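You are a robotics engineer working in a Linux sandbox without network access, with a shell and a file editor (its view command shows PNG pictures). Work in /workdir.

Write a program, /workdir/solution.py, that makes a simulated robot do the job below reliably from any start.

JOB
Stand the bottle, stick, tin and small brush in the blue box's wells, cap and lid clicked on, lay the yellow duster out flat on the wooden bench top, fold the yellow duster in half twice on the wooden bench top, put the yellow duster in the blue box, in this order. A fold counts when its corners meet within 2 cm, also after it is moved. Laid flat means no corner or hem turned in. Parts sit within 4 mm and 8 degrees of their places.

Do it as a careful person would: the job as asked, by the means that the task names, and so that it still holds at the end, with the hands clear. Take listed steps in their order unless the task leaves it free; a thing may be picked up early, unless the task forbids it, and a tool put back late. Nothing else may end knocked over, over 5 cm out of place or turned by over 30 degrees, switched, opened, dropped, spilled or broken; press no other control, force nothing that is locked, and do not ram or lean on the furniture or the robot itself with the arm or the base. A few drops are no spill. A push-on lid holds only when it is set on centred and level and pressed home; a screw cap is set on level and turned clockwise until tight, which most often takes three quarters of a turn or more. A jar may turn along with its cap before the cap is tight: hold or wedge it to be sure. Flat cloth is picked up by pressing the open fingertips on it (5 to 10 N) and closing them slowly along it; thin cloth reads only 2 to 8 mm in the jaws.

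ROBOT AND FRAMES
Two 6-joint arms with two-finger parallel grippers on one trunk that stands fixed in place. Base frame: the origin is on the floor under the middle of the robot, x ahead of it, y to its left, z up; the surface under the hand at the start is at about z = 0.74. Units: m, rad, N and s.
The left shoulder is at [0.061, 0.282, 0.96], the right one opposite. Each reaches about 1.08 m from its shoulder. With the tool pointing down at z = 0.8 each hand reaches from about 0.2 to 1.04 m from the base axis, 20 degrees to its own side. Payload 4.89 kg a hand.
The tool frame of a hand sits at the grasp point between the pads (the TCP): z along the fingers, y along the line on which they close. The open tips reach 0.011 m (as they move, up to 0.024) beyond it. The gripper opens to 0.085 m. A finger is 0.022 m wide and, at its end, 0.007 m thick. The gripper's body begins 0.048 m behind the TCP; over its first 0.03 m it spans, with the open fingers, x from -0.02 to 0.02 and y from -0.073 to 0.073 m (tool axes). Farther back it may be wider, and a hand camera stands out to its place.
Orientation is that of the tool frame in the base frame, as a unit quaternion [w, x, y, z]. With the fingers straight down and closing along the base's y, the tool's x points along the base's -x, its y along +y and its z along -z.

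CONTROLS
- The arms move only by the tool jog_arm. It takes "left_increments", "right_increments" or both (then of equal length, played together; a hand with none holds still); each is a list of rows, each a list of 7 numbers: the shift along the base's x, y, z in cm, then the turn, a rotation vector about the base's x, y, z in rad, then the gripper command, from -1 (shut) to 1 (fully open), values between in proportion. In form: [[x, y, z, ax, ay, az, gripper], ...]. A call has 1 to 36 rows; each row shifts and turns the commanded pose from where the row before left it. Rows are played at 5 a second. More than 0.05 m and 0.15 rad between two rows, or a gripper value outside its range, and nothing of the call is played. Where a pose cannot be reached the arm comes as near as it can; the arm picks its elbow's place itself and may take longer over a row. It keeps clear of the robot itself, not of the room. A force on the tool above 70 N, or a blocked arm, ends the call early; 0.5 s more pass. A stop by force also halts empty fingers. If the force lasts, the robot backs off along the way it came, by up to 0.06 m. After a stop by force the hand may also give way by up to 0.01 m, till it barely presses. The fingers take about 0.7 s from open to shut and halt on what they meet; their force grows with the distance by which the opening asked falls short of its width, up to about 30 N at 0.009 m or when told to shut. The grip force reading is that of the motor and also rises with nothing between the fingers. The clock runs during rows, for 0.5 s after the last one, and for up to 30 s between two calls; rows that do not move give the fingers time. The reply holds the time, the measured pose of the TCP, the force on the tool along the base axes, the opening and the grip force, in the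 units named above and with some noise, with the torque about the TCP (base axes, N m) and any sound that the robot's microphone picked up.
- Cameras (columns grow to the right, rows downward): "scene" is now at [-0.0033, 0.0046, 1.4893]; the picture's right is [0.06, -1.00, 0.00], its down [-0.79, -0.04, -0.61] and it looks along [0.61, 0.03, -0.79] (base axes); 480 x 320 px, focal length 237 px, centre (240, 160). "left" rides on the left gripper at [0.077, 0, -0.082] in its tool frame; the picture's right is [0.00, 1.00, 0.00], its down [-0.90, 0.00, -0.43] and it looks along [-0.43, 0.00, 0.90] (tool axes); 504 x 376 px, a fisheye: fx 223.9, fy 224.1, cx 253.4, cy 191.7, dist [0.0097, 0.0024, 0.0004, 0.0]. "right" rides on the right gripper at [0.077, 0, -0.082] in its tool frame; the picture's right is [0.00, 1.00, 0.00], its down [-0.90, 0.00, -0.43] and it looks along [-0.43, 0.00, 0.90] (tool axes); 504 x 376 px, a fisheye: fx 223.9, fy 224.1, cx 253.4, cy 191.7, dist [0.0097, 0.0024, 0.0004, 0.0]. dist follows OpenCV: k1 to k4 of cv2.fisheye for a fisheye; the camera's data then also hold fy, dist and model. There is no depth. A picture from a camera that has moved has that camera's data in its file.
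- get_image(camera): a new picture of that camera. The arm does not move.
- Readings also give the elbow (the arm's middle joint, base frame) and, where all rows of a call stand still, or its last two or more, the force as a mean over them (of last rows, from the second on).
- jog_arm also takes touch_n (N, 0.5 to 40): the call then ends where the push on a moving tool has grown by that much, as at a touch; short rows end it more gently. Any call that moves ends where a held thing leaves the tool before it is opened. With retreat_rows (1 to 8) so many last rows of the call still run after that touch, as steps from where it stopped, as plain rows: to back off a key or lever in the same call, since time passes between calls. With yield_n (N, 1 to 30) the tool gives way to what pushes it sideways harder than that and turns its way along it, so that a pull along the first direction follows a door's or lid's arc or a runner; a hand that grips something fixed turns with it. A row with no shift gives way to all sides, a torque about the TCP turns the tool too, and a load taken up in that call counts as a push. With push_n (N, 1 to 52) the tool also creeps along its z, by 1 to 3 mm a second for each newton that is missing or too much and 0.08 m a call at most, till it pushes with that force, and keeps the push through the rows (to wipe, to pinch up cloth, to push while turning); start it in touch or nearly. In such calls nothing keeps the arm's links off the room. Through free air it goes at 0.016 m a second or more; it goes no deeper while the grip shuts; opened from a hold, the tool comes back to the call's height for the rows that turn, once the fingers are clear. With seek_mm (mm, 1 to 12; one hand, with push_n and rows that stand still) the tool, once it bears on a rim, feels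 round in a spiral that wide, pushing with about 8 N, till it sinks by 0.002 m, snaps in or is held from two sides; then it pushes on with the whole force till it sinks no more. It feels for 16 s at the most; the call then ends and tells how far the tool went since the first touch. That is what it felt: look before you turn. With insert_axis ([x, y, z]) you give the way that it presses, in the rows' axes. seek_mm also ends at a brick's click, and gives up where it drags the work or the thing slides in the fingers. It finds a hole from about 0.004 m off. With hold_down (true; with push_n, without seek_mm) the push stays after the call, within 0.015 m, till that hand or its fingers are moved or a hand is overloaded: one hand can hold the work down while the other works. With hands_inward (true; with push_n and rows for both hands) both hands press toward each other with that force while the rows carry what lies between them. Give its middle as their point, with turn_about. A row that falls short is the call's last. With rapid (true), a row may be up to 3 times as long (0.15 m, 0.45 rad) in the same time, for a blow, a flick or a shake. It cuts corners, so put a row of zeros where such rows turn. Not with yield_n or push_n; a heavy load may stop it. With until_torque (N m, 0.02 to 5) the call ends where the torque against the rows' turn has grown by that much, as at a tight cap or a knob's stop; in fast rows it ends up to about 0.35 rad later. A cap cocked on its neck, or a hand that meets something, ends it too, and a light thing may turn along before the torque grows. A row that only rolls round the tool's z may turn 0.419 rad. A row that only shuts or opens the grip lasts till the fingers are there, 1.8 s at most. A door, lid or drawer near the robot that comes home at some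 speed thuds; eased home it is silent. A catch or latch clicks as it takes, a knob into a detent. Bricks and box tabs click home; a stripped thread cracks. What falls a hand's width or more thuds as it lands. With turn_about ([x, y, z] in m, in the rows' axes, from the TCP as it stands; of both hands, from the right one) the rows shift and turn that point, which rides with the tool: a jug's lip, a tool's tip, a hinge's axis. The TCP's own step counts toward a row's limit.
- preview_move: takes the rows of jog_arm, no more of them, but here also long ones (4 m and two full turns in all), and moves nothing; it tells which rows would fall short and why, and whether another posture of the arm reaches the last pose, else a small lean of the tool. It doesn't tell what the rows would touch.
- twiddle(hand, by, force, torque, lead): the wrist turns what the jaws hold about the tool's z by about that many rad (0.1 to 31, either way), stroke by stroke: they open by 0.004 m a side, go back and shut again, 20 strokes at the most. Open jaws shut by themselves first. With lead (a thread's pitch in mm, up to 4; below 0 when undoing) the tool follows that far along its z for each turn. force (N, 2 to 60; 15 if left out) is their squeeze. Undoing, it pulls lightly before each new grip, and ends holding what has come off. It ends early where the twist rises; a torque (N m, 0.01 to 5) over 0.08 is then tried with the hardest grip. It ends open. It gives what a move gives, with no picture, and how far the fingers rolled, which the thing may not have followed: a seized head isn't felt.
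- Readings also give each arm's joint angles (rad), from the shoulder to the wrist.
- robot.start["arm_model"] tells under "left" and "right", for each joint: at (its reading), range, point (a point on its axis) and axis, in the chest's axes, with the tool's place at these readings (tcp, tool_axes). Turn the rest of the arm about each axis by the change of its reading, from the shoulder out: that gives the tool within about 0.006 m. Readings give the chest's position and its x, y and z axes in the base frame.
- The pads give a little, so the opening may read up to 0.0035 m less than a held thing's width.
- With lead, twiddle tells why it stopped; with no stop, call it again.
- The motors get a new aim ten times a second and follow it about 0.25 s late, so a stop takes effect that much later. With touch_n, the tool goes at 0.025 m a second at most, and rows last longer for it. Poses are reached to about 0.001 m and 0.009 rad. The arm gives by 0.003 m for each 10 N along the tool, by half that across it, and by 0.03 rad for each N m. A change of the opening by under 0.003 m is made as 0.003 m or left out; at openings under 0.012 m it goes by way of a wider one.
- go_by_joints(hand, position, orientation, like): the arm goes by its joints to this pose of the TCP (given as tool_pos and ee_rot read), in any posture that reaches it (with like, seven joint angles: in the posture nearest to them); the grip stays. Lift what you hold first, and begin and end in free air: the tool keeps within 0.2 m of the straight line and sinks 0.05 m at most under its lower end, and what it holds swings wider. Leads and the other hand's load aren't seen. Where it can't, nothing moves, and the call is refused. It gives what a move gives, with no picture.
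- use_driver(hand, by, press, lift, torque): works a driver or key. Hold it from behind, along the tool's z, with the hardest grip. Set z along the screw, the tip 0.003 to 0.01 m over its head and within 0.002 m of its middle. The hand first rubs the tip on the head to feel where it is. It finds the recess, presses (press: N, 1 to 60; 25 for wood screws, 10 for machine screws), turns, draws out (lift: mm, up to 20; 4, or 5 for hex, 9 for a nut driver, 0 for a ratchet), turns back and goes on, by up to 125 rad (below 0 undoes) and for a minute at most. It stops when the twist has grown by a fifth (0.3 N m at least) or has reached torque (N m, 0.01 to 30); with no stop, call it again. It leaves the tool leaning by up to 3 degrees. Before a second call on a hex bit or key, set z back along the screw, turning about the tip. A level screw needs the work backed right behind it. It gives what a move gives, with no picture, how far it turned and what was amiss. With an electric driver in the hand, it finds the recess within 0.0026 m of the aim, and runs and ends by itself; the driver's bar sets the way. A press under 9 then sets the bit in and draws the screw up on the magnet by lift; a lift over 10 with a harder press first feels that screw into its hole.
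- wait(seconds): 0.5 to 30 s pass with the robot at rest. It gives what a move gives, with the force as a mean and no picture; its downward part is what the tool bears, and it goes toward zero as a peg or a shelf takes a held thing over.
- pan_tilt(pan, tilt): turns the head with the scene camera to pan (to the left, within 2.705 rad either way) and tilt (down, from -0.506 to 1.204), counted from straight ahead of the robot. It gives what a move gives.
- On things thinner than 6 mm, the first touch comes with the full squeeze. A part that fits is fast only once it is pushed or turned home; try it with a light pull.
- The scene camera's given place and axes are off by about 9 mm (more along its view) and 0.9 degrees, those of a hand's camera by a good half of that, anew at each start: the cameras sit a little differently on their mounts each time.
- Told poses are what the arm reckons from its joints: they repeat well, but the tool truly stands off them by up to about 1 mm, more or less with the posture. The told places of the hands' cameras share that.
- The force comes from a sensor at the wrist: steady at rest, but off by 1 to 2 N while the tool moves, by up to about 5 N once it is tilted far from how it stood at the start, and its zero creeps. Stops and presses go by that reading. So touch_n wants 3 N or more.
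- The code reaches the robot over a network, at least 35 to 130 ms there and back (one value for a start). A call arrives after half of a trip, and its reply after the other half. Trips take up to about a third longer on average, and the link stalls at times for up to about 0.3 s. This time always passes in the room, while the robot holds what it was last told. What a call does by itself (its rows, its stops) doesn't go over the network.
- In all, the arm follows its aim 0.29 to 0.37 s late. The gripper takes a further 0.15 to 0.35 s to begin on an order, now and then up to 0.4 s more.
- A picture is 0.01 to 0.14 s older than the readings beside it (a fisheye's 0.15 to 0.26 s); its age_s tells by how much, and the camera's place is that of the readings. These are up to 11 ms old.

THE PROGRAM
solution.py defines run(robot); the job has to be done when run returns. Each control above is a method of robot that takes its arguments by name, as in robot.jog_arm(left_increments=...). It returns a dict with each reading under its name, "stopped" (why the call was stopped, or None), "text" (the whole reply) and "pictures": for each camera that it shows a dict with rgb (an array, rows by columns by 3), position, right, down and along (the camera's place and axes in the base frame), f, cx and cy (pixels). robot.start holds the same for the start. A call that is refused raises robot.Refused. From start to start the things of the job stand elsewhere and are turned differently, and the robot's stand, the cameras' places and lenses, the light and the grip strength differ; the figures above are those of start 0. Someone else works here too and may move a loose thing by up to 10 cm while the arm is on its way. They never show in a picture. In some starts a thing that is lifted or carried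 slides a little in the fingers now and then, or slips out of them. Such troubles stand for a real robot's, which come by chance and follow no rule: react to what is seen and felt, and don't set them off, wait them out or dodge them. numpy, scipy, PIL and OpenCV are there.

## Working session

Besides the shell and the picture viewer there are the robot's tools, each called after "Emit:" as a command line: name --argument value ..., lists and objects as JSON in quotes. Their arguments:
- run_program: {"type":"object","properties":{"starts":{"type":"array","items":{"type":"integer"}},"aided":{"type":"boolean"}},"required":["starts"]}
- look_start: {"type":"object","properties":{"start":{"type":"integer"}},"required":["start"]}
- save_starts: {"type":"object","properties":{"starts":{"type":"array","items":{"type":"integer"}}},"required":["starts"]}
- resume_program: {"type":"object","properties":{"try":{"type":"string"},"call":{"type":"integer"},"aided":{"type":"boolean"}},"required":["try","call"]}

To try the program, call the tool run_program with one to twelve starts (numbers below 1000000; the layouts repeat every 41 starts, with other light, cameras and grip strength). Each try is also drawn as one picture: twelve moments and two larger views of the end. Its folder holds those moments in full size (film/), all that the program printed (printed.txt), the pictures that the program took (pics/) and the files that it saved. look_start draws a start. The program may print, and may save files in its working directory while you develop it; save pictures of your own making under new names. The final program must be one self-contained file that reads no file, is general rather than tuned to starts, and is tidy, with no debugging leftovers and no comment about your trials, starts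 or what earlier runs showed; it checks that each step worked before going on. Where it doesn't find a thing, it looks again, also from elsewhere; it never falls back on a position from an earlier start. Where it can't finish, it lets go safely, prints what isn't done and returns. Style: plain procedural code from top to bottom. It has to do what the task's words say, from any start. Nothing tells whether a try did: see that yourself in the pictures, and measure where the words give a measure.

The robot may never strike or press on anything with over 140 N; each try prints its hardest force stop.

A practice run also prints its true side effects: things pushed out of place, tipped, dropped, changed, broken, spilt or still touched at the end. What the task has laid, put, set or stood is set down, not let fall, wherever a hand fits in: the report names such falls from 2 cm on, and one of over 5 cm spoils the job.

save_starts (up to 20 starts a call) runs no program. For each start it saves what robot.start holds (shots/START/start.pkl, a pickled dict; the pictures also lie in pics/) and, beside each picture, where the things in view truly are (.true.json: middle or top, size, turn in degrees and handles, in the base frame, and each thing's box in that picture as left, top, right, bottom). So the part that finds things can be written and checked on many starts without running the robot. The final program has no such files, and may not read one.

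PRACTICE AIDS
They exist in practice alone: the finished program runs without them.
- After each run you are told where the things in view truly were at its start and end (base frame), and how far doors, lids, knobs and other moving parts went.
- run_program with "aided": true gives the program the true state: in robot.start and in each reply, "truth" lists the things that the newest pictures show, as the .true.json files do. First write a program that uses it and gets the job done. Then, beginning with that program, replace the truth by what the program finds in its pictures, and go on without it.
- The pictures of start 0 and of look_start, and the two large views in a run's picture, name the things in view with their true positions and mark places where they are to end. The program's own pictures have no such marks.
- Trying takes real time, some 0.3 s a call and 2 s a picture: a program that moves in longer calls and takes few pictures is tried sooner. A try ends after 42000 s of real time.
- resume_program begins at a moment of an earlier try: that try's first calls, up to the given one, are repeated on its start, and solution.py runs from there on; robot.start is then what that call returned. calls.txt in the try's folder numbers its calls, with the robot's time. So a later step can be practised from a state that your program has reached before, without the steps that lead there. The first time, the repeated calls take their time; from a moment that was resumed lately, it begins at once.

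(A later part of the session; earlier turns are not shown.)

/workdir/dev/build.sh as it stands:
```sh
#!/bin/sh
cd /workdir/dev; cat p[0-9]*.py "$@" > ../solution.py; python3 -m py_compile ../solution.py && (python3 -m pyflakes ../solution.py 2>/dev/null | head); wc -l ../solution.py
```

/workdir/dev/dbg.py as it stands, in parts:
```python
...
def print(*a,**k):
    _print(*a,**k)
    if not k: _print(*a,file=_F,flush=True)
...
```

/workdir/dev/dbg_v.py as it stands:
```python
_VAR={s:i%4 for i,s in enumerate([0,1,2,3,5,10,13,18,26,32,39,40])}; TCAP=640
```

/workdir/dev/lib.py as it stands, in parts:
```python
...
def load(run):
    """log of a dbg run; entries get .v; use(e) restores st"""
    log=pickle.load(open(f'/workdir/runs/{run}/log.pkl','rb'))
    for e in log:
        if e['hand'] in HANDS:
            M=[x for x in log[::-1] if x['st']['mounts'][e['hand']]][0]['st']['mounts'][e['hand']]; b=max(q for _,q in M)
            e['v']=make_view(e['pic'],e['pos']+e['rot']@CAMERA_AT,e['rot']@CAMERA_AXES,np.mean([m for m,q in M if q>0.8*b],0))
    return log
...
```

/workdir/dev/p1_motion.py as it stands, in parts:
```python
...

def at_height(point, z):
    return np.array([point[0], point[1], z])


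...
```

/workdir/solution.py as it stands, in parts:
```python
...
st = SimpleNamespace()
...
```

Emit:
run_program --starts '[0,1,2,3,5,10,13,18,26,32,39,40]' --aided true

```text
start 0: the program crashed; ended at 0 s after 0 calls; force stops 0; side effects: none; picture: runs/045_start0/film.png
truly, at the start (base frame, m): cleaner bottle middle [0.538, 0.165, 0.79], turned -14.0 degrees; filler stick middle [0.855, -0.075, 0.769], turned 116.0 degrees; wax tin middle [0.64, 0.012, 0.759], turned -47.0 degrees; seam brush middle [0.957, 0.1, 0.757], turned 68.0 degrees; bottle cap middle [0.581, 0.09, 0.753], turned -45.0 degrees; tin lid middle [0.828, 0.036, 0.745], turned -30.0 degrees; yellow duster middle [0.667, 0.14, 0.759], its own corners [[0.689, 0.196, 0.75], [0.762, 0.181, 0.745], [0.595, 0.08, 0.741], [0.57, 0.142, 0.741]], 26% lying open; wooden bench top top [1.064, -0.308, 0.74], turned -45.0 degrees; blue box top [0.471, -0.047, 0.744], turned -45.0 degrees; green tray middle [0.636, -0.325, 0.752], turned -45.0 degrees; care kit box middle [0.499, -0.074, 0.756], turned -45.0 degrees
truly, at the end (base frame, m): cleaner bottle middle [0.538, 0.165, 0.79], turned -14.0 degrees; filler stick middle [0.855, -0.075, 0.769], turned 116.0 degrees; wax tin middle [0.64, 0.012, 0.759], turned -47.0 degrees; seam brush middle [0.957, 0.1, 0.757], turned 68.0 degrees; bottle cap middle [0.581, 0.09, 0.753], turned -45.0 degrees; tin lid middle [0.828, 0.036, 0.745], turned -30.0 degrees; yellow duster middle [0.667, 0.14, 0.759], its own corners [[0.689, 0.196, 0.75], [0.762, 0.181, 0.745], [0.595, 0.08, 0.741], [0.57, 0.142, 0.741]], 26% lying open; wooden bench top top [1.064, -0.308, 0.74], turned -45.0 degrees; blue box top [0.471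, -0.047, 0.744], turned -45.0 degrees; green tray middle [0.636, -0.325, 0.752], turned -45.0 degrees; care kit box middle [0.499, -0.074, 0.756], turned -45.0 degrees
Traceback (most recent call last):
  File "solution.py", line 1606, in run
    try: _run(_Spy(robot))
         ~~~~^^^^^^^^^^^^^
  File "solution.py", line 1644, in _run
    VARIANT=_VAR.get(START,0); say('start',START,'variant',VARIANT)
                               ~~~^^^^^^^^^^^^^^^^^^^^^^^^^^^^^^^^^
  File "solution.py", line 1596, in say
    def say(*a): print('[%d %.0fs p%d]'%(st.robot.n,st.reply['time_s'],len(_LOG)-1),*[np.round(x,4).tolist() if isinstance(x,(np.ndarray,float)) else x for x in a],file=_F,flush=True)
                                         ^^^^^^^^
AttributeError: 'types.SimpleNamespace' object has no attribute 'robot'

start 1: the program crashed; ended at 0 s after 0 calls; force stops 0; side effects: none; picture: runs/045_start1/film.png
truly, at the start (base frame, m): cleaner bottle middle [0.847, -0.181, 0.79], turned -179.0 degrees; filler stick middle [0.767, -0.067, 0.769], turned 86.0 degrees; wax tin middle [0.643, -0.044, 0.759], turned -47.0 degrees; seam brush middle [0.768, -0.149, 0.757], turned 54.0 degrees; bottle cap middle [0.836, -0.016, 0.753], turned -96.0 degrees; tin lid middle [0.72, -0.106, 0.745], turned -52.0 degrees; yellow duster middle [0.666, 0.069, 0.758], its own corners [[0.689, 0.125, 0.75], [0.762, 0.111, 0.744], [0.594, 0.008, 0.741], [0.57, 0.071, 0.741]], 25% lying open; wooden bench top top [1.064, -0.378, 0.74], turned -45.0 degrees; blue box top [0.471, -0.118, 0.744], turned -45.0 degrees; green tray middle [0.636, -0.396, 0.752], turned -45.0 degrees; care kit box middle [0.499, -0.145, 0.756], turned -45.0 degrees
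truly, at the end (base frame, m): cleaner bottle middle [0.847, -0.181, 0.79], turned -179.0 degrees; filler stick middle [0.767, -0.067, 0.769], turned 86.0 degrees; wax tin middle [0.643, -0.044, 0.759], turned -47.0 degrees; seam brush middle [0.768, -0.149, 0.757], turned 54.0 degrees; bottle cap middle [0.836, -0.016, 0.753], turned -96.0 degrees; tin lid middle [0.72, -0.106, 0.745], turned -52.0 degrees; yellow duster middle [0.666, 0.069, 0.758], its own corners [[0.689, 0.125, 0.75], [0.762, 0.111, 0.744], [0.594, 0.008, 0.741], [0.57, 0.071, 0.741]], 25% lying open; wooden bench top top [1.064, -0.378, 0.74], turned -45.0 degrees; blue box top [0.471, -0.118, 0.744], turned -45.0 degrees; green tray middle [0.636, -0.396, 0.752], turned -45.0 degrees; care kit box middle [0.499, -0.145, 0.756], turned -45.0 degrees
Traceback (most recent call last):
  File "solution.py", line 1606, in run
    try: _run(_Spy(robot))
         ~~~~^^^^^^^^^^^^^
  File "solution.py", line 1644, in _run
    VARIANT=_VAR.get(START,0); say('start',START,'variant',VARIANT)
                               ~~~^^^^^^^^^^^^^^^^^^^^^^^^^^^^^^^^^
  File "solution.py", line 1596, in say
    def say(*a): print('[%d %.0fs p%d]'%(st.robot.n,st.reply['time_s'],len(_LOG)-1),*[np.round(x,4).tolist() if isinstance(x,(np.ndarray,float)) else x for x in a],file=_F,flush=True)
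                                         ^^^^^^^^
AttributeError: 'types.SimpleNamespace' object has no attribute 'robot'

start 2: the program crashed; ended at 0 s after 0 calls; force stops 0; side effects: none; picture: runs/045_start2/film.png
truly, at the start (base frame, m): cleaner bottle middle [0.597, 0.216, 0.79], turned -53.0 degrees; filler stick middle [0.89, 0.126, 0.769], turned -162.0 degrees; wax tin middle [0.71, 0.031, 0.759], turned -15.0 degrees; seam brush middle [0.829, -0.189, 0.757], turned 104.0 degrees; bottle cap middle [0.617, 0.126, 0.753], turned -45.0 degrees; tin lid middle [0.919, 0.04, 0.745], turned 136.0 degrees; yellow duster middle [0.703, 0.175, 0.758], its own corners [[0.724, 0.231, 0.75], [0.797, 0.217, 0.745], [0.631, 0.114, 0.741], [0.606, 0.177, 0.741]], 26% lying open; wooden bench top top [1.1, -0.272, 0.74], turned -45.0 degrees; blue box top [0.507, -0.012, 0.744], turned -45.0 degrees; care kit box middle [0.534, -0.039, 0.756], turned -45.0 degrees; green tray middle [0.672, -0.29, 0.752], turned -45.0 degrees
truly, at the end (base frame, m): cleaner bottle middle [0.597, 0.216, 0.79], turned -53.0 degrees; filler stick middle [0.89, 0.126, 0.769], turned -162.0 degrees; wax tin middle [0.71, 0.031, 0.759], turned -15.0 degrees; seam brush middle [0.829, -0.189, 0.757], turned 104.0 degrees; bottle cap middle [0.617, 0.126, 0.753], turned -45.0 degrees; tin lid middle [0.919, 0.04, 0.745], turned 136.0 degrees; yellow duster middle [0.703, 0.175, 0.758], its own corners [[0.724, 0.231, 0.75], [0.797, 0.217, 0.745], [0.631, 0.114, 0.741], [0.606, 0.177, 0.741]], 26% lying open; wooden bench top top [1.1, -0.272, 0.74], turned -45.0 degrees; blue box top [0.507, -0.012, 0.744], turned -45.0 degrees; care kit box middle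 [0.534, -0.039, 0.756], turned -45.0 degrees; green tray middle [0.672, -0.29, 0.752], turned -45.0 degrees
Traceback (most recent call last):
  File "solution.py", line 1606, in run
    try: _run(_Spy(robot))
         ~~~~^^^^^^^^^^^^^
  File "solution.py", line 1644, in _run
    VARIANT=_VAR.get(START,0); say('start',START,'variant',VARIANT)
                               ~~~^^^^^^^^^^^^^^^^^^^^^^^^^^^^^^^^^
  File "solution.py", line 1596, in say
    def say(*a): print('[%d %.0fs p%d]'%(st.robot.n,st.reply['time_s'],len(_LOG)-1),*[np.round(x,4).tolist() if isinstance(x,(np.ndarray,float)) else x for x in a],file=_F,flush=True)
                                         ^^^^^^^^
AttributeError: 'types.SimpleNamespace' object has no attribute 'robot'

start 3: the program crashed; ended at 0 s after 0 calls; force stops 0; side effects: none; picture: runs/045_start3/film.png
truly, at the start (base frame, m): cleaner bottle middle [0.558, 0.1, 0.79], turned -55.0 degrees; filler stick middle [0.712, -0.04, 0.769], turned -98.0 degrees; wax tin middle [0.833, 0.028, 0.759], turned -64.0 degrees; seam brush middle [0.781, -0.229, 0.757], turned -124.0 degrees; bottle cap middle [0.965, 0.135, 0.753], turned 58.0 degrees; tin lid middle [0.639, 0.192, 0.745], turned 114.0 degrees; yellow duster middle [0.702, 0.104, 0.757], its own corners [[0.724, 0.16, 0.75], [0.797, 0.146, 0.744], [0.629, 0.045, 0.741], [0.605, 0.107, 0.741]], 26% lying open; wooden bench top top [1.1, -0.343, 0.74], turned -45.0 degrees; blue box top [0.507, -0.082, 0.744], turned -45.0 degrees; green tray middle [0.672, -0.36, 0.752], turned -45.0 degrees; care kit box middle [0.534, -0.109, 0.756], turned -45.0 degrees
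truly, at the end (base frame, m): cleaner bottle middle [0.558, 0.1, 0.79], turned -55.0 degrees; filler stick middle [0.712, -0.04, 0.769], turned -98.0 degrees; wax tin middle [0.833, 0.028, 0.759], turned -64.0 degrees; seam brush middle [0.781, -0.229, 0.757], turned -124.0 degrees; bottle cap middle [0.965, 0.135, 0.753], turned 58.0 degrees; tin lid middle [0.639, 0.192, 0.745], turned 114.0 degrees; yellow duster middle [0.702, 0.104, 0.757], its own corners [[0.724, 0.16, 0.75], [0.797, 0.146, 0.744], [0.629, 0.045, 0.741], [0.605, 0.107, 0.741]], 26% lying open; wooden bench top top [1.1, -0.343, 0.74], turned -45.0 degrees; blue box top [0.507, -0.082, 0.744], turned -45.0 degrees; green tray middle [0.672, -0.36, 0.752], turned -45.0 degrees; care kit box middle [0.534, -0.109, 0.756], turned -45.0 degrees
Traceback (most recent call last):
  File "solution.py", line 1606, in run
    try: _run(_Spy(robot))
         ~~~~^^^^^^^^^^^^^
  File "solution.py", line 1644, in _run
    VARIANT=_VAR.get(START,0); say('start',START,'variant',VARIANT)
                               ~~~^^^^^^^^^^^^^^^^^^^^^^^^^^^^^^^^^
  File "solution.py", line 1596, in say
    def say(*a): print('[%d %.0fs p%d]'%(st.robot.n,st.reply['time_s'],len(_LOG)-1),*[np.round(x,4).tolist() if isinstance(x,(np.ndarray,float)) else x for x in a],file=_F,flush=True)
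                                         ^^^^^^^^
AttributeError: 'types.SimpleNamespace' object has no attribute 'robot'

start 5: the program crashed; ended at 0 s after 0 calls; force stops 0; side effects: none; picture: runs/045_start5/film.png
truly, at the start (base frame, m): cleaner bottle middle [0.88, 0.007, 0.79], turned -112.0 degrees; filler stick middle [0.581, 0.223, 0.769], turned 16.0 degrees; wax tin middle [0.64, 0.021, 0.759], turned -37.0 degrees; seam brush middle [0.816, 0.138, 0.757], turned 113.0 degrees; bottle cap middle [0.761, -0.177, 0.753], turned -145.0 degrees; tin lid middle [0.819, -0.069, 0.745], turned -42.0 degrees; yellow duster middle [0.666, 0.14, 0.758], its own corners [[0.689, 0.196, 0.75], [0.762, 0.182, 0.744], [0.594, 0.081, 0.741], [0.569, 0.142, 0.741]], 26% lying open; wooden bench top top [1.064, -0.307, 0.74], turned -45.0 degrees; blue box top [0.471, -0.047, 0.744], turned -45.0 degrees; green tray middle [0.636, -0.325, 0.752], turned -45.0 degrees; care kit box middle [0.499, -0.074, 0.756], turned -45.0 degrees
truly, at the end (base frame, m): cleaner bottle middle [0.88, 0.007, 0.79], turned -112.0 degrees; filler stick middle [0.581, 0.223, 0.769], turned 16.0 degrees; wax tin middle [0.64, 0.021, 0.759], turned -37.0 degrees; seam brush middle [0.816, 0.138, 0.757], turned 113.0 degrees; bottle cap middle [0.761, -0.177, 0.753], turned -145.0 degrees; tin lid middle [0.819, -0.069, 0.745], turned -42.0 degrees; yellow duster middle [0.666, 0.14, 0.758], its own corners [[0.689, 0.196, 0.75], [0.762, 0.182, 0.744], [0.594, 0.081, 0.741], [0.569, 0.142, 0.741]], 26% lying open; wooden bench top top [1.064, -0.307, 0.74], turned -45.0 degrees; blue box top [0.471, -0.047, 0.744], turned -45.0 degrees; green tray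 middle [0.636, -0.325, 0.752], turned -45.0 degrees; care kit box middle [0.499, -0.074, 0.756], turned -45.0 degrees
Traceback (most recent call last):
  File "solution.py", line 1606, in run
    try: _run(_Spy(robot))
         ~~~~^^^^^^^^^^^^^
  File "solution.py", line 1644, in _run
    VARIANT=_VAR.get(START,0); say('start',START,'variant',VARIANT)
                               ~~~^^^^^^^^^^^^^^^^^^^^^^^^^^^^^^^^^
  File "solution.py", line 1596, in say
    def say(*a): print('[%d %.0fs p%d]'%(st.robot.n,st.reply['time_s'],len(_LOG)-1),*[np.round(x,4).tolist() if isinstance(x,(np.ndarray,float)) else x for x in a],file=_F,flush=True)
                                         ^^^^^^^^
AttributeError: 'types.SimpleNamespace' object has no attribute 'robot'

start 10: the program crashed; ended at 0 s after 0 calls; force stops 0; side effects: none; picture: runs/045_start10/film.png
truly, at the start (base frame, m): cleaner bottle middle [0.548, 0.176, 0.79], turned -42.0 degrees; filler stick middle [0.755, -0.18, 0.769], turned -65.0 degrees; wax tin middle [0.709, 0.051, 0.759], turned -56.0 degrees; seam brush middle [1.03, 0.12, 0.757], turned -90.0 degrees; bottle cap middle [0.687, 0.3, 0.753], turned -42.0 degrees; tin lid middle [0.859, -0.028, 0.745], turned 31.0 degrees; yellow duster middle [0.702, 0.175, 0.757], its own corners [[0.724, 0.231, 0.75], [0.797, 0.217, 0.744], [0.629, 0.116, 0.741], [0.605, 0.178, 0.741]], 26% lying open; wooden bench top top [1.1, -0.272, 0.74], turned -45.0 degrees; blue box top [0.507, -0.012, 0.744], turned -45.0 degrees; care kit box middle [0.534, -0.039, 0.756], turned -45.0 degrees; green tray middle [0.672, -0.29, 0.752], turned -45.0 degrees
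truly, at the end (base frame, m): cleaner bottle middle [0.548, 0.176, 0.79], turned -42.0 degrees; filler stick middle [0.755, -0.18, 0.769], turned -65.0 degrees; wax tin middle [0.709, 0.051, 0.759], turned -56.0 degrees; seam brush middle [1.03, 0.12, 0.757], turned -90.0 degrees; bottle cap middle [0.687, 0.3, 0.753], turned -42.0 degrees; tin lid middle [0.859, -0.028, 0.745], turned 31.0 degrees; yellow duster middle [0.702, 0.175, 0.757], its own corners [[0.724, 0.231, 0.75], [0.797, 0.217, 0.744], [0.629, 0.116, 0.741], [0.605, 0.178, 0.741]], 26% lying open; wooden bench top top [1.1, -0.272, 0.74], turned -45.0 degrees; blue box top [0.507, -0.012, 0.744], turned -45.0 degrees; care kit box middle [0.534, -0.039, 0.756], turned -45.0 degrees; green tray middle [0.672, -0.29, 0.752], turned -45.0 degrees
Traceback (most recent call last):
  File "solution.py", line 1606, in run
    try: _run(_Spy(robot))
         ~~~~^^^^^^^^^^^^^
  File "solution.py", line 1644, in _run
    VARIANT=_VAR.get(START,0); say('start',START,'variant',VARIANT)
                               ~~~^^^^^^^^^^^^^^^^^^^^^^^^^^^^^^^^^
  File "solution.py", line 1596, in say
    def say(*a): print('[%d %.0fs p%d]'%(st.robot.n,st.reply['time_s'],len(_LOG)-1),*[np.round(x,4).tolist() if isinstance(x,(np.ndarray,float)) else x for x in a],file=_F,flush=True)
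                                         ^^^^^^^^
AttributeError: 'types.SimpleNamespace' object has no attribute 'robot'

start 13: the program crashed; ended at 0 s after 0 calls; force stops 0; side effects: none; picture: runs/045_start13/film.png
truly, at the start (base frame, m): cleaner bottle middle [0.48, 0.116, 0.79], turned -97.0 degrees; filler stick middle [0.649, -0.08, 0.769], turned 32.0 degrees; wax tin middle [0.769, 0.101, 0.759], turned 51.0 degrees; seam brush middle [0.683, -0.026, 0.757], turned 1.0 degrees; bottle cap middle [0.552, 0.162, 0.753], turned -112.0 degrees; tin lid middle [0.771, -0.266, 0.745], turned -127.0 degrees; yellow duster middle [0.631, 0.104, 0.757], its own corners [[0.654, 0.16, 0.75], [0.726, 0.146, 0.744], [0.559, 0.045, 0.741], [0.534, 0.107, 0.741]], 26% lying open; wooden bench top top [1.029, -0.343, 0.74], turned -45.0 degrees; blue box top [0.436, -0.082, 0.744], turned -45.0 degrees; green tray middle [0.601, -0.361, 0.752], turned -45.0 degrees; care kit box middle [0.463, -0.11, 0.756], turned -45.0 degrees
truly, at the end (base frame, m): cleaner bottle middle [0.48, 0.116, 0.79], turned -97.0 degrees; filler stick middle [0.649, -0.08, 0.769], turned 32.0 degrees; wax tin middle [0.769, 0.101, 0.759], turned 51.0 degrees; seam brush middle [0.683, -0.026, 0.757], turned 1.0 degrees; bottle cap middle [0.552, 0.162, 0.753], turned -112.0 degrees; tin lid middle [0.771, -0.266, 0.745], turned -127.0 degrees; yellow duster middle [0.631, 0.104, 0.757], its own corners [[0.654, 0.16, 0.75], [0.726, 0.146, 0.744], [0.559, 0.045, 0.741], [0.534, 0.107, 0.741]], 26% lying open; wooden bench top top [1.029, -0.343, 0.74], turned -45.0 degrees; blue box top [0.436, -0.082, 0.744], turned -45.0 degrees; green tray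 middle [0.601, -0.361, 0.752], turned -45.0 degrees; care kit box middle [0.463, -0.11, 0.756], turned -45.0 degrees
Traceback (most recent call last):
  File "solution.py", line 1606, in run
    try: _run(_Spy(robot))
         ~~~~^^^^^^^^^^^^^
  File "solution.py", line 1644, in _run
    VARIANT=_VAR.get(START,0); say('start',START,'variant',VARIANT)
                               ~~~^^^^^^^^^^^^^^^^^^^^^^^^^^^^^^^^^
  File "solution.py", line 1596, in say
    def say(*a): print('[%d %.0fs p%d]'%(st.robot.n,st.reply['time_s'],len(_LOG)-1),*[np.round(x,4).tolist() if isinstance(x,(np.ndarray,float)) else x for x in a],file=_F,flush=True)
                                         ^^^^^^^^
AttributeError: 'types.SimpleNamespace' object has no attribute 'robot'

start 18: the program crashed; ended at 0 s after 0 calls; force stops 0; side effects: none; picture: runs/045_start18/film.png
truly, at the start (base frame, m): cleaner bottle middle [0.601, 0.134, 0.79], turned -35.0 degrees; filler stick middle [0.926, -0.094, 0.769], turned -58.0 degrees; wax tin middle [0.827, -0.173, 0.759], turned 163.0 degrees; seam brush middle [0.911, 0.081, 0.757], turned 27.0 degrees; bottle cap middle [0.652, 0.091, 0.753], turned -45.0 degrees; tin lid middle [0.74, 0.013, 0.745], turned -54.0 degrees; yellow duster middle [0.738, 0.14, 0.758], its own corners [[0.76, 0.196, 0.75], [0.832, 0.182, 0.745], [0.666, 0.078, 0.741], [0.641, 0.142, 0.741]], 26% lying open; wooden bench top top [1.135, -0.307, 0.74], turned -45.0 degrees; blue box top [0.542, -0.047, 0.744], turned -45.0 degrees; green tray middle [0.707, -0.325, 0.752], turned -45.0 degrees; care kit box middle [0.569, -0.074, 0.756], turned -45.0 degrees
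truly, at the end (base frame, m): cleaner bottle middle [0.601, 0.134, 0.79], turned -35.0 degrees; filler stick middle [0.926, -0.094, 0.769], turned -58.0 degrees; wax tin middle [0.827, -0.173, 0.759], turned 163.0 degrees; seam brush middle [0.911, 0.081, 0.757], turned 27.0 degrees; bottle cap middle [0.652, 0.091, 0.753], turned -45.0 degrees; tin lid middle [0.74, 0.013, 0.745], turned -54.0 degrees; yellow duster middle [0.738, 0.14, 0.758], its own corners [[0.76, 0.196, 0.75], [0.832, 0.182, 0.745], [0.666, 0.078, 0.741], [0.641, 0.142, 0.741]], 26% lying open; wooden bench top top [1.135, -0.307, 0.74], turned -45.0 degrees; blue box top [0.542, -0.047, 0.744], turned -45.0 degrees; green tray middle [0.707, -0.325, 0.752], turned -45.0 degrees; care kit box middle [0.569, -0.074, 0.756], turned -45.0 degrees
Traceback (most recent call last):
  File "solution.py", line 1606, in run
    try: _run(_Spy(robot))
         ~~~~^^^^^^^^^^^^^
  File "solution.py", line 1644, in _run
    VARIANT=_VAR.get(START,0); say('start',START,'variant',VARIANT)
                               ~~~^^^^^^^^^^^^^^^^^^^^^^^^^^^^^^^^^
  File "solution.py", line 1596, in say
    def say(*a): print('[%d %.0fs p%d]'%(st.robot.n,st.reply['time_s'],len(_LOG)-1),*[np.round(x,4).tolist() if isinstance(x,(np.ndarray,float)) else x for x in a],file=_F,flush=True)
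                                         ^^^^^^^^
AttributeError: 'types.SimpleNamespace' object has no attribute 'robot'

start 26: the program crashed; ended at 0 s after 0 calls; force stops 0; side effects: none; picture: runs/045_start26/film.png
truly, at the start (base frame, m): cleaner bottle middle [0.577, 0.207, 0.79], turned -41.0 degrees; filler stick middle [0.796, -0.139, 0.769], turned -92.0 degrees; wax tin middle [0.616, -0.016, 0.759], turned -47.0 degrees; seam brush middle [0.671, -0.185, 0.757], turned 140.0 degrees; bottle cap middle [1.032, 0.063, 0.753], turned 94.0 degrees; tin lid middle [0.743, -0.008, 0.745], turned 13.0 degrees; yellow duster middle [0.631, 0.104, 0.757], its own corners [[0.654, 0.16, 0.75], [0.726, 0.146, 0.744], [0.559, 0.045, 0.741], [0.534, 0.107, 0.741]], 26% lying open; wooden bench top top [1.029, -0.343, 0.74], turned -45.0 degrees; blue box top [0.436, -0.082, 0.744], turned -45.0 degrees; care kit box middle [0.463, -0.11, 0.756], turned -45.0 degrees; green tray middle [0.601, -0.361, 0.752], turned -45.0 degrees
truly, at the end (base frame, m): cleaner bottle middle [0.577, 0.207, 0.79], turned -41.0 degrees; filler stick middle [0.796, -0.139, 0.769], turned -92.0 degrees; wax tin middle [0.616, -0.016, 0.759], turned -47.0 degrees; seam brush middle [0.671, -0.185, 0.757], turned 140.0 degrees; bottle cap middle [1.032, 0.063, 0.753], turned 94.0 degrees; tin lid middle [0.743, -0.008, 0.745], turned 13.0 degrees; yellow duster middle [0.631, 0.104, 0.757], its own corners [[0.654, 0.16, 0.75], [0.726, 0.146, 0.744], [0.559, 0.045, 0.741], [0.534, 0.107, 0.741]], 26% lying open; wooden bench top top [1.029, -0.343, 0.74], turned -45.0 degrees; blue box top [0.436, -0.082, 0.744], turned -45.0 degrees; care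 kit box middle [0.463, -0.11, 0.756], turned -45.0 degrees; green tray middle [0.601, -0.361, 0.752], turned -45.0 degrees
Traceback (most recent call last):
  File "solution.py", line 1606, in run
    try: _run(_Spy(robot))
         ~~~~^^^^^^^^^^^^^
  File "solution.py", line 1644, in _run
    VARIANT=_VAR.get(START,0); say('start',START,'variant',VARIANT)
                               ~~~^^^^^^^^^^^^^^^^^^^^^^^^^^^^^^^^^
  File "solution.py", line 1596, in say
    def say(*a): print('[%d %.0fs p%d]'%(st.robot.n,st.reply['time_s'],len(_LOG)-1),*[np.round(x,4).tolist() if isinstance(x,(np.ndarray,float)) else x for x in a],file=_F,flush=True)
                                         ^^^^^^^^
AttributeError: 'types.SimpleNamespace' object has no attribute 'robot'

start 32: the program crashed; ended at 0 s after 0 calls; force stops 0; side effects: none; picture: runs/045_start32/film.png
truly, at the start (base frame, m): cleaner bottle middle [0.528, 0.125, 0.79], turned 125.0 degrees; filler stick middle [0.809, -0.014, 0.769], turned 104.0 degrees; wax tin middle [0.919, 0.035, 0.759], turned 154.0 degrees; seam brush middle [0.729, -0.137, 0.757], turned -137.0 degrees; bottle cap middle [0.589, 0.051, 0.753], turned -44.0 degrees; tin lid middle [0.663, 0.006, 0.745], turned -35.0 degrees; yellow duster middle [0.666, 0.14, 0.758], its own corners [[0.689, 0.196, 0.75], [0.762, 0.181, 0.744], [0.595, 0.082, 0.741], [0.569, 0.142, 0.741]], 26% lying open; wooden bench top top [1.064, -0.307, 0.74], turned -45.0 degrees; blue box top [0.471, -0.047, 0.744], turned -45.0 degrees; green tray middle [0.636, -0.325, 0.752], turned -45.0 degrees; care kit box middle [0.499, -0.074, 0.756], turned -45.0 degrees
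truly, at the end (base frame, m): cleaner bottle middle [0.528, 0.125, 0.79], turned 125.0 degrees; filler stick middle [0.809, -0.014, 0.769], turned 104.0 degrees; wax tin middle [0.919, 0.035, 0.759], turned 154.0 degrees; seam brush middle [0.729, -0.137, 0.757], turned -137.0 degrees; bottle cap middle [0.589, 0.051, 0.753], turned -44.0 degrees; tin lid middle [0.663, 0.006, 0.745], turned -35.0 degrees; yellow duster middle [0.666, 0.14, 0.758], its own corners [[0.689, 0.196, 0.75], [0.762, 0.181, 0.744], [0.595, 0.082, 0.741], [0.569, 0.142, 0.741]], 26% lying open; wooden bench top top [1.064, -0.307, 0.74], turned -45.0 degrees; blue box top [0.471, -0.047, 0.744], turned -45.0 degrees; green tray middle [0.636, -0.325, 0.752], turned -45.0 degrees; care kit box middle [0.499, -0.074, 0.756], turned -45.0 degrees
Traceback (most recent call last):
  File "solution.py", line 1606, in run
    try: _run(_Spy(robot))
         ~~~~^^^^^^^^^^^^^
  File "solution.py", line 1644, in _run
    VARIANT=_VAR.get(START,0); say('start',START,'variant',VARIANT)
                               ~~~^^^^^^^^^^^^^^^^^^^^^^^^^^^^^^^^^
  File "solution.py", line 1596, in say
    def say(*a): print('[%d %.0fs p%d]'%(st.robot.n,st.reply['time_s'],len(_LOG)-1),*[np.round(x,4).tolist() if isinstance(x,(np.ndarray,float)) else x for x in a],file=_F,flush=True)
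                                         ^^^^^^^^
AttributeError: 'types.SimpleNamespace' object has no attribute 'robot'

start 39: the program crashed; ended at 0 s after 0 calls; force stops 0; side effects: none; picture: runs/045_start39/film.png
truly, at the start (base frame, m): cleaner bottle middle [0.828, -0.15, 0.79], turned -136.0 degrees; filler stick middle [0.918, -0.148, 0.769], turned 134.0 degrees; wax tin middle [0.727, -0.044, 0.759], turned -52.0 degrees; seam brush middle [0.983, -0.078, 0.757], turned -44.0 degrees; bottle cap middle [0.654, 0.14, 0.753], turned 6.0 degrees; tin lid middle [0.864, -0.076, 0.745], turned 19.0 degrees; yellow duster middle [0.737, 0.069, 0.758], its own corners [[0.76, 0.125, 0.75], [0.832, 0.111, 0.744], [0.665, 0.01, 0.741], [0.64, 0.072, 0.741]], 26% lying open; wooden bench top top [1.135, -0.378, 0.74], turned -45.0 degrees; blue box top [0.542, -0.118, 0.744], turned -45.0 degrees; green tray middle [0.707, -0.396, 0.752], turned -45.0 degrees; care kit box middle [0.569, -0.145, 0.756], turned -45.0 degrees
truly, at the end (base frame, m): cleaner bottle middle [0.828, -0.15, 0.79], turned -136.0 degrees; filler stick middle [0.918, -0.148, 0.769], turned 134.0 degrees; wax tin middle [0.727, -0.044, 0.759], turned -52.0 degrees; seam brush middle [0.983, -0.078, 0.757], turned -44.0 degrees; bottle cap middle [0.654, 0.14, 0.753], turned 6.0 degrees; tin lid middle [0.864, -0.076, 0.745], turned 19.0 degrees; yellow duster middle [0.737, 0.069, 0.758], its own corners [[0.76, 0.125, 0.75], [0.832, 0.111, 0.744], [0.665, 0.01, 0.741], [0.64, 0.072, 0.741]], 26% lying open; wooden bench top top [1.135, -0.378, 0.74], turned -45.0 degrees; blue box top [0.542, -0.118, 0.744], turned -45.0 degrees; green tray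 middle [0.707, -0.396, 0.752], turned -45.0 degrees; care kit box middle [0.569, -0.145, 0.756], turned -45.0 degrees
Traceback (most recent call last):
  File "solution.py", line 1606, in run
    try: _run(_Spy(robot))
         ~~~~^^^^^^^^^^^^^
  File "solution.py", line 1644, in _run
    VARIANT=_VAR.get(START,0); say('start',START,'variant',VARIANT)
                               ~~~^^^^^^^^^^^^^^^^^^^^^^^^^^^^^^^^^
  File "solution.py", line 1596, in say
    def say(*a): print('[%d %.0fs p%d]'%(st.robot.n,st.reply['time_s'],len(_LOG)-1),*[np.round(x,4).tolist() if isinstance(x,(np.ndarray,float)) else x for x in a],file=_F,flush=True)
                                         ^^^^^^^^
AttributeError: 'types.SimpleNamespace' object has no attribute 'robot'

start 40: the program crashed; ended at 0 s after 0 calls; force stops 0; side effects: none; picture: runs/045_start40/film.png
truly, at the start (base frame, m): cleaner bottle middle [0.808, -0.133, 0.79], turned -158.0 degrees; filler stick middle [0.742, -0.217, 0.769], turned -78.0 degrees; wax tin middle [0.806, 0.092, 0.759], turned -58.0 degrees; seam brush middle [0.83, -0.036, 0.757], turned 27.0 degrees; bottle cap middle [0.684, 0.048, 0.753], turned -80.0 degrees; tin lid middle [0.73, -0.003, 0.745], turned -42.0 degrees; yellow duster middle [0.702, 0.174, 0.757], its own corners [[0.724, 0.231, 0.75], [0.797, 0.217, 0.744], [0.629, 0.116, 0.741], [0.605, 0.178, 0.741]], 27% lying open; wooden bench top top [1.1, -0.272, 0.74], turned -45.0 degrees; blue box top [0.507, -0.012, 0.744], turned -45.0 degrees; care kit box middle [0.534, -0.039, 0.756], turned -45.0 degrees; green tray middle [0.672, -0.29, 0.752], turned -45.0 degrees
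truly, at the end (base frame, m): cleaner bottle middle [0.808, -0.133, 0.79], turned -158.0 degrees; filler stick middle [0.742, -0.217, 0.769], turned -78.0 degrees; wax tin middle [0.806, 0.092, 0.759], turned -58.0 degrees; seam brush middle [0.83, -0.036, 0.757], turned 27.0 degrees; bottle cap middle [0.684, 0.048, 0.753], turned -80.0 degrees; tin lid middle [0.73, -0.003, 0.745], turned -42.0 degrees; yellow duster middle [0.702, 0.174, 0.757], its own corners [[0.724, 0.231, 0.75], [0.797, 0.217, 0.744], [0.629, 0.116, 0.741], [0.605, 0.178, 0.741]], 27% lying open; wooden bench top top [1.1, -0.272, 0.74], turned -45.0 degrees; blue box top [0.507, -0.012, 0.744], turned -45.0 degrees; care kit box middle [0.534, -0.039, 0.756], turned -45.0 degrees; green tray middle [0.672, -0.29, 0.752], turned -45.0 degrees
Traceback (most recent call last):
  File "solution.py", line 1606, in run
    try: _run(_Spy(robot))
         ~~~~^^^^^^^^^^^^^
  File "solution.py", line 1644, in _run
    VARIANT=_VAR.get(START,0); say('start',START,'variant',VARIANT)
                               ~~~^^^^^^^^^^^^^^^^^^^^^^^^^^^^^^^^^
  File "solution.py", line 1596, in say
    def say(*a): print('[%d %.0fs p%d]'%(st.robot.n,st.reply['time_s'],len(_LOG)-1),*[np.round(x,4).tolist() if isinstance(x,(np.ndarray,float)) else x for x in a],file=_F,flush=True)
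                                         ^^^^^^^^
AttributeError: 'types.SimpleNamespace' object has no attribute 'robot'
```

```bash
cd /workdir/dev; sed -i "s/VARIANT=_VAR.get(START,0); say('start',START,'variant',VARIANT)/VARIANT=_VAR.get(START,0); _print('start',START,'variant',VARIANT,file=_F)/" dbg_var.py
cat > smoke.py <<'E'
# kinematic mock: runs solution.py (with wrappers) on a saved start; parts skipped, duster outlines faked by stage
import sys,os,pickle,glob,json,math,inspect,numpy as np
from scipy.spatial.transform import Rotation as R
os.makedirs('/tmp/smoke',exist_ok=True); os.chdir('/tmp/smoke')
src=open('/workdir/solution.py').read()
for s in [int(a) for a in sys.argv[1:]] or [0]:
    G={'__name__':'sol'}; exec(compile(src,'solution.py','exec'),G); st=G['st']
    start=pickle.load(open(f'/workdir/shots/{s}/start.pkl','rb'))
    j=json.load(open(glob.glob(f'/workdir/shots/{s}/**/*scene*.true.json',recursive=True)[0])); j=j if isinstance(j,list) else j.get('things',j)
    T={t['name']:t for t in j}
    class Robot:
        Refused=RuntimeError
        def __init__(me): me.start=dict(start,truth=j); me.r=dict(me.start); me.r['text']=''; me.r['stopped']=None
        def jog_arm(me,**k):
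            r=dict(me.r); n=0
            for h in('left','right'):
                rows=k.get(h+'_increments')
                if not rows: continue
                assert 0<len(rows)<=36 and (not n or n==len(rows)); n=len(rows)
                p=np.array(r[h+'_tool_pos'],float); w,x,y,z=r[h+'_ee_rot']; q=R.from_quat([x,y,z,w]); lim=3 if k.get('rapid') else 1
                for row in rows:
                    assert len(row)==7 and np.linalg.norm(row[:3])<=5*lim and np.linalg.norm(row[3:6])<=.15*lim and -1<=row[6]<=1,row
                    if 'touch_n' in k and row is not rows[0] and (abs(row[2])<1e-6 or p[2]<0.765): continue
                    p=p+np.array(row[:3])/100; q=R.from_rotvec(row[3:6])*q
                x,y,z,w=q.as_quat(); r[h+'_tool_pos']=p; r[h+'_ee_rot']=[w,x,y,z]; r[h+'_opening']=max(.002,(row[6]+1)/2*.085)
            r['time_s']+=.5+n/5; me.r=r; return r
        def wait(me,seconds): return me.r
        def preview_move(me,**k): return dict(text='')
        def get_image(me,camera): return dict(pictures={camera:start['pictures'][camera]},truth=j)
    def first_look():
        b=T['wooden bench top']; a=st.bench_yaw=math.radians(b['yaw']); H=G['heading']
        st.bench_corner=np.array(b['top'])-0.75*H(a)-0.40*H(a+math.pi/2); st.box=G['on_bench'](0.185,0.165); st.box_yaw=a
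    def poly(*P):
        P=np.array(P,float); return np.concatenate([np.linspace(a,b,int(np.linalg.norm(b-a)/.001),endpoint=False) for a,b in zip(P,np.roll(P,-1,0))])
    rect=lambda u0,u1,v0,v1: poly((u0,v0),(u1,v0),(u1,v1),(u0,v1))
    seen=[0]
    def outline(view):
        f=[x.function for x in inspect.stack(0)]; L=st.lane; k=sum(n in globals().setdefault('done',[]) for n in ())
        fr={x.function:x.frame for x in inspect.stack(0)}
        if 'trail_from_corner' in f: return poly((.02,.67),(.2,.43),(.32,.41),(.29,.52))
        if 'take_two_corners' in f: return poly((.13,.69),(.09,.40),(.37,.42))
        if 'lay_sheet' in f: return rect(-.03,.24,L-.15,L+.15)
        if 'hang_over_end' in f: s=fr['hang_over_end'].f_locals; w=s['shape'].sides[1]/2; return rect(-.018,s['length']-.02,s['lane']-w,s['lane']+w)
        if 'quarter_turn' in f: s=fr['quarter_turn'].f_locals; w=s['shape'].sides[0]/2; return rect(.03,.03+s['length'],s['lane']-w,s['lane']+w)
        if 'fold' in f and 'lay_out' not in f: s=fr['fold'].f_locals; w=s['width']/2; return rect(s['length']/2-.02,s['length']-.02,s['lane']-w,s['lane']+w)
        if 'put_in_box' in f: return rect(.07,.22,.09,.24)
        seen[0]+=1
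        return [poly((.07,.4),(.19,.31),(.19,.53),(.07,.52)),poly((.03,.38),(.31,.38),(.3,.6),(.25,.66),(.03,.66)),rect(.015,.32,L-.152,L+.152)][min(seen[0]-1,2)]
    G.update(first_look=first_look,pack_part=lambda n:st.done.append(n),duster_outline=outline,look=lambda h:None)
    G['survey']=lambda:None
    r=Robot(); G['run'](r); print(s,'ok, time',round(r.r['time_s']))
E
./build.sh dbg.py dbg_cloth.py dbg_var.py dbg_v.py; python3 smoke.py 0 1 2 3 18 39 25 2>&1 | tail -30; tail -22 /tmp/smoke/say.txt | cut -c1-150
```

```text
1653 ../solution.py
Traceback (most recent call last):
  File "/workdir/dev/smoke.py", line 51, in <module>
    r=Robot(); G['run'](r); print(s,'ok, time',round(r.r['time_s']))
               ~~~~~~~~^^^
  File "solution.py", line 1606, in run
    try: _run(_Spy(robot))
         ~~~~^^^^^^^^^^^^^
  File "solution.py", line 1645, in _run
    try: _run1(robot)
         ~~~~~^^^^^^^
  File "solution.py", line 1561, in run
    pack_duster()
    ~~~~~~~~~~~^^
  File "solution.py", line 1535, in pack_duster
    shape = fold(lay_out(), st.lane, 0.003)
                 ~~~~~~~^^
  File "solution.py", line 1398, in lay_out
    take_two_corners(outline)
    ~~~~~~~~~~~~~~~~^^^^^^^^^
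  File "solution.py", line 1297, in take_two_corners
    outline, tail = trail_from_corner(outline)
                    ~~~~~~~~~~~~~~~~~^^^^^^^^^
  File "solution.py", line 1282, in trail_from_corner
    take_tip("left", outline, tip)
    ~~~~~~~~^^^^^^^^^^^^^^^^^^^^^^
  File "solution.py", line 1265, in take_tip
    inward = unit(outline_ring(outline, tip, 0.04).mean(0) - tip)
             ^^^^
NameError: name 'unit' is not defined
start 0 variant 0
[2 4s p-1] see_duster  128 491 10 | 191 532 5 | 144 343 1 | 82 369 1 open 0.26
[2 4s p-1] shape_of sides 119 192 yaw 0.3 gap 53 near 71 520, 103 375, far 190 526, 190 334,
```

```bash
cd /workdir/dev; grep -n "def at_height" p*.py; python3 - <<'E'
s=open('p1_motion.py').read()
s=s.replace('''def at_height(''','''def unit(vector):
    return vector / np.linalg.norm(vector)


def at_height(''')
open('p1_motion.py','w').write(s)
E
./build.sh dbg.py dbg_cloth.py dbg_var.py dbg_v.py; python3 smoke.py 0 1 2 3 18 39 25 2>&1 | tail -30 | cut -c1-200
```

```text
p1_motion.py:22:def at_height(point, z):
1657 ../solution.py
IN BOX spread 196
0 ok, time 304
IN BOX spread 197
1 ok, time 302
IN BOX spread 195
2 ok, time 293
IN BOX spread 196
3 ok, time 291
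IN BOX spread 196
18 ok, time 292
IN BOX spread 196
39 ok, time 290
duster: the left hand cannot reach [0.34 0.46 0.79]
duster: the left hand cannot reach [0.3  0.42 0.78]
Not done: the duster is not folded and in the box
25 ok, time 74
```

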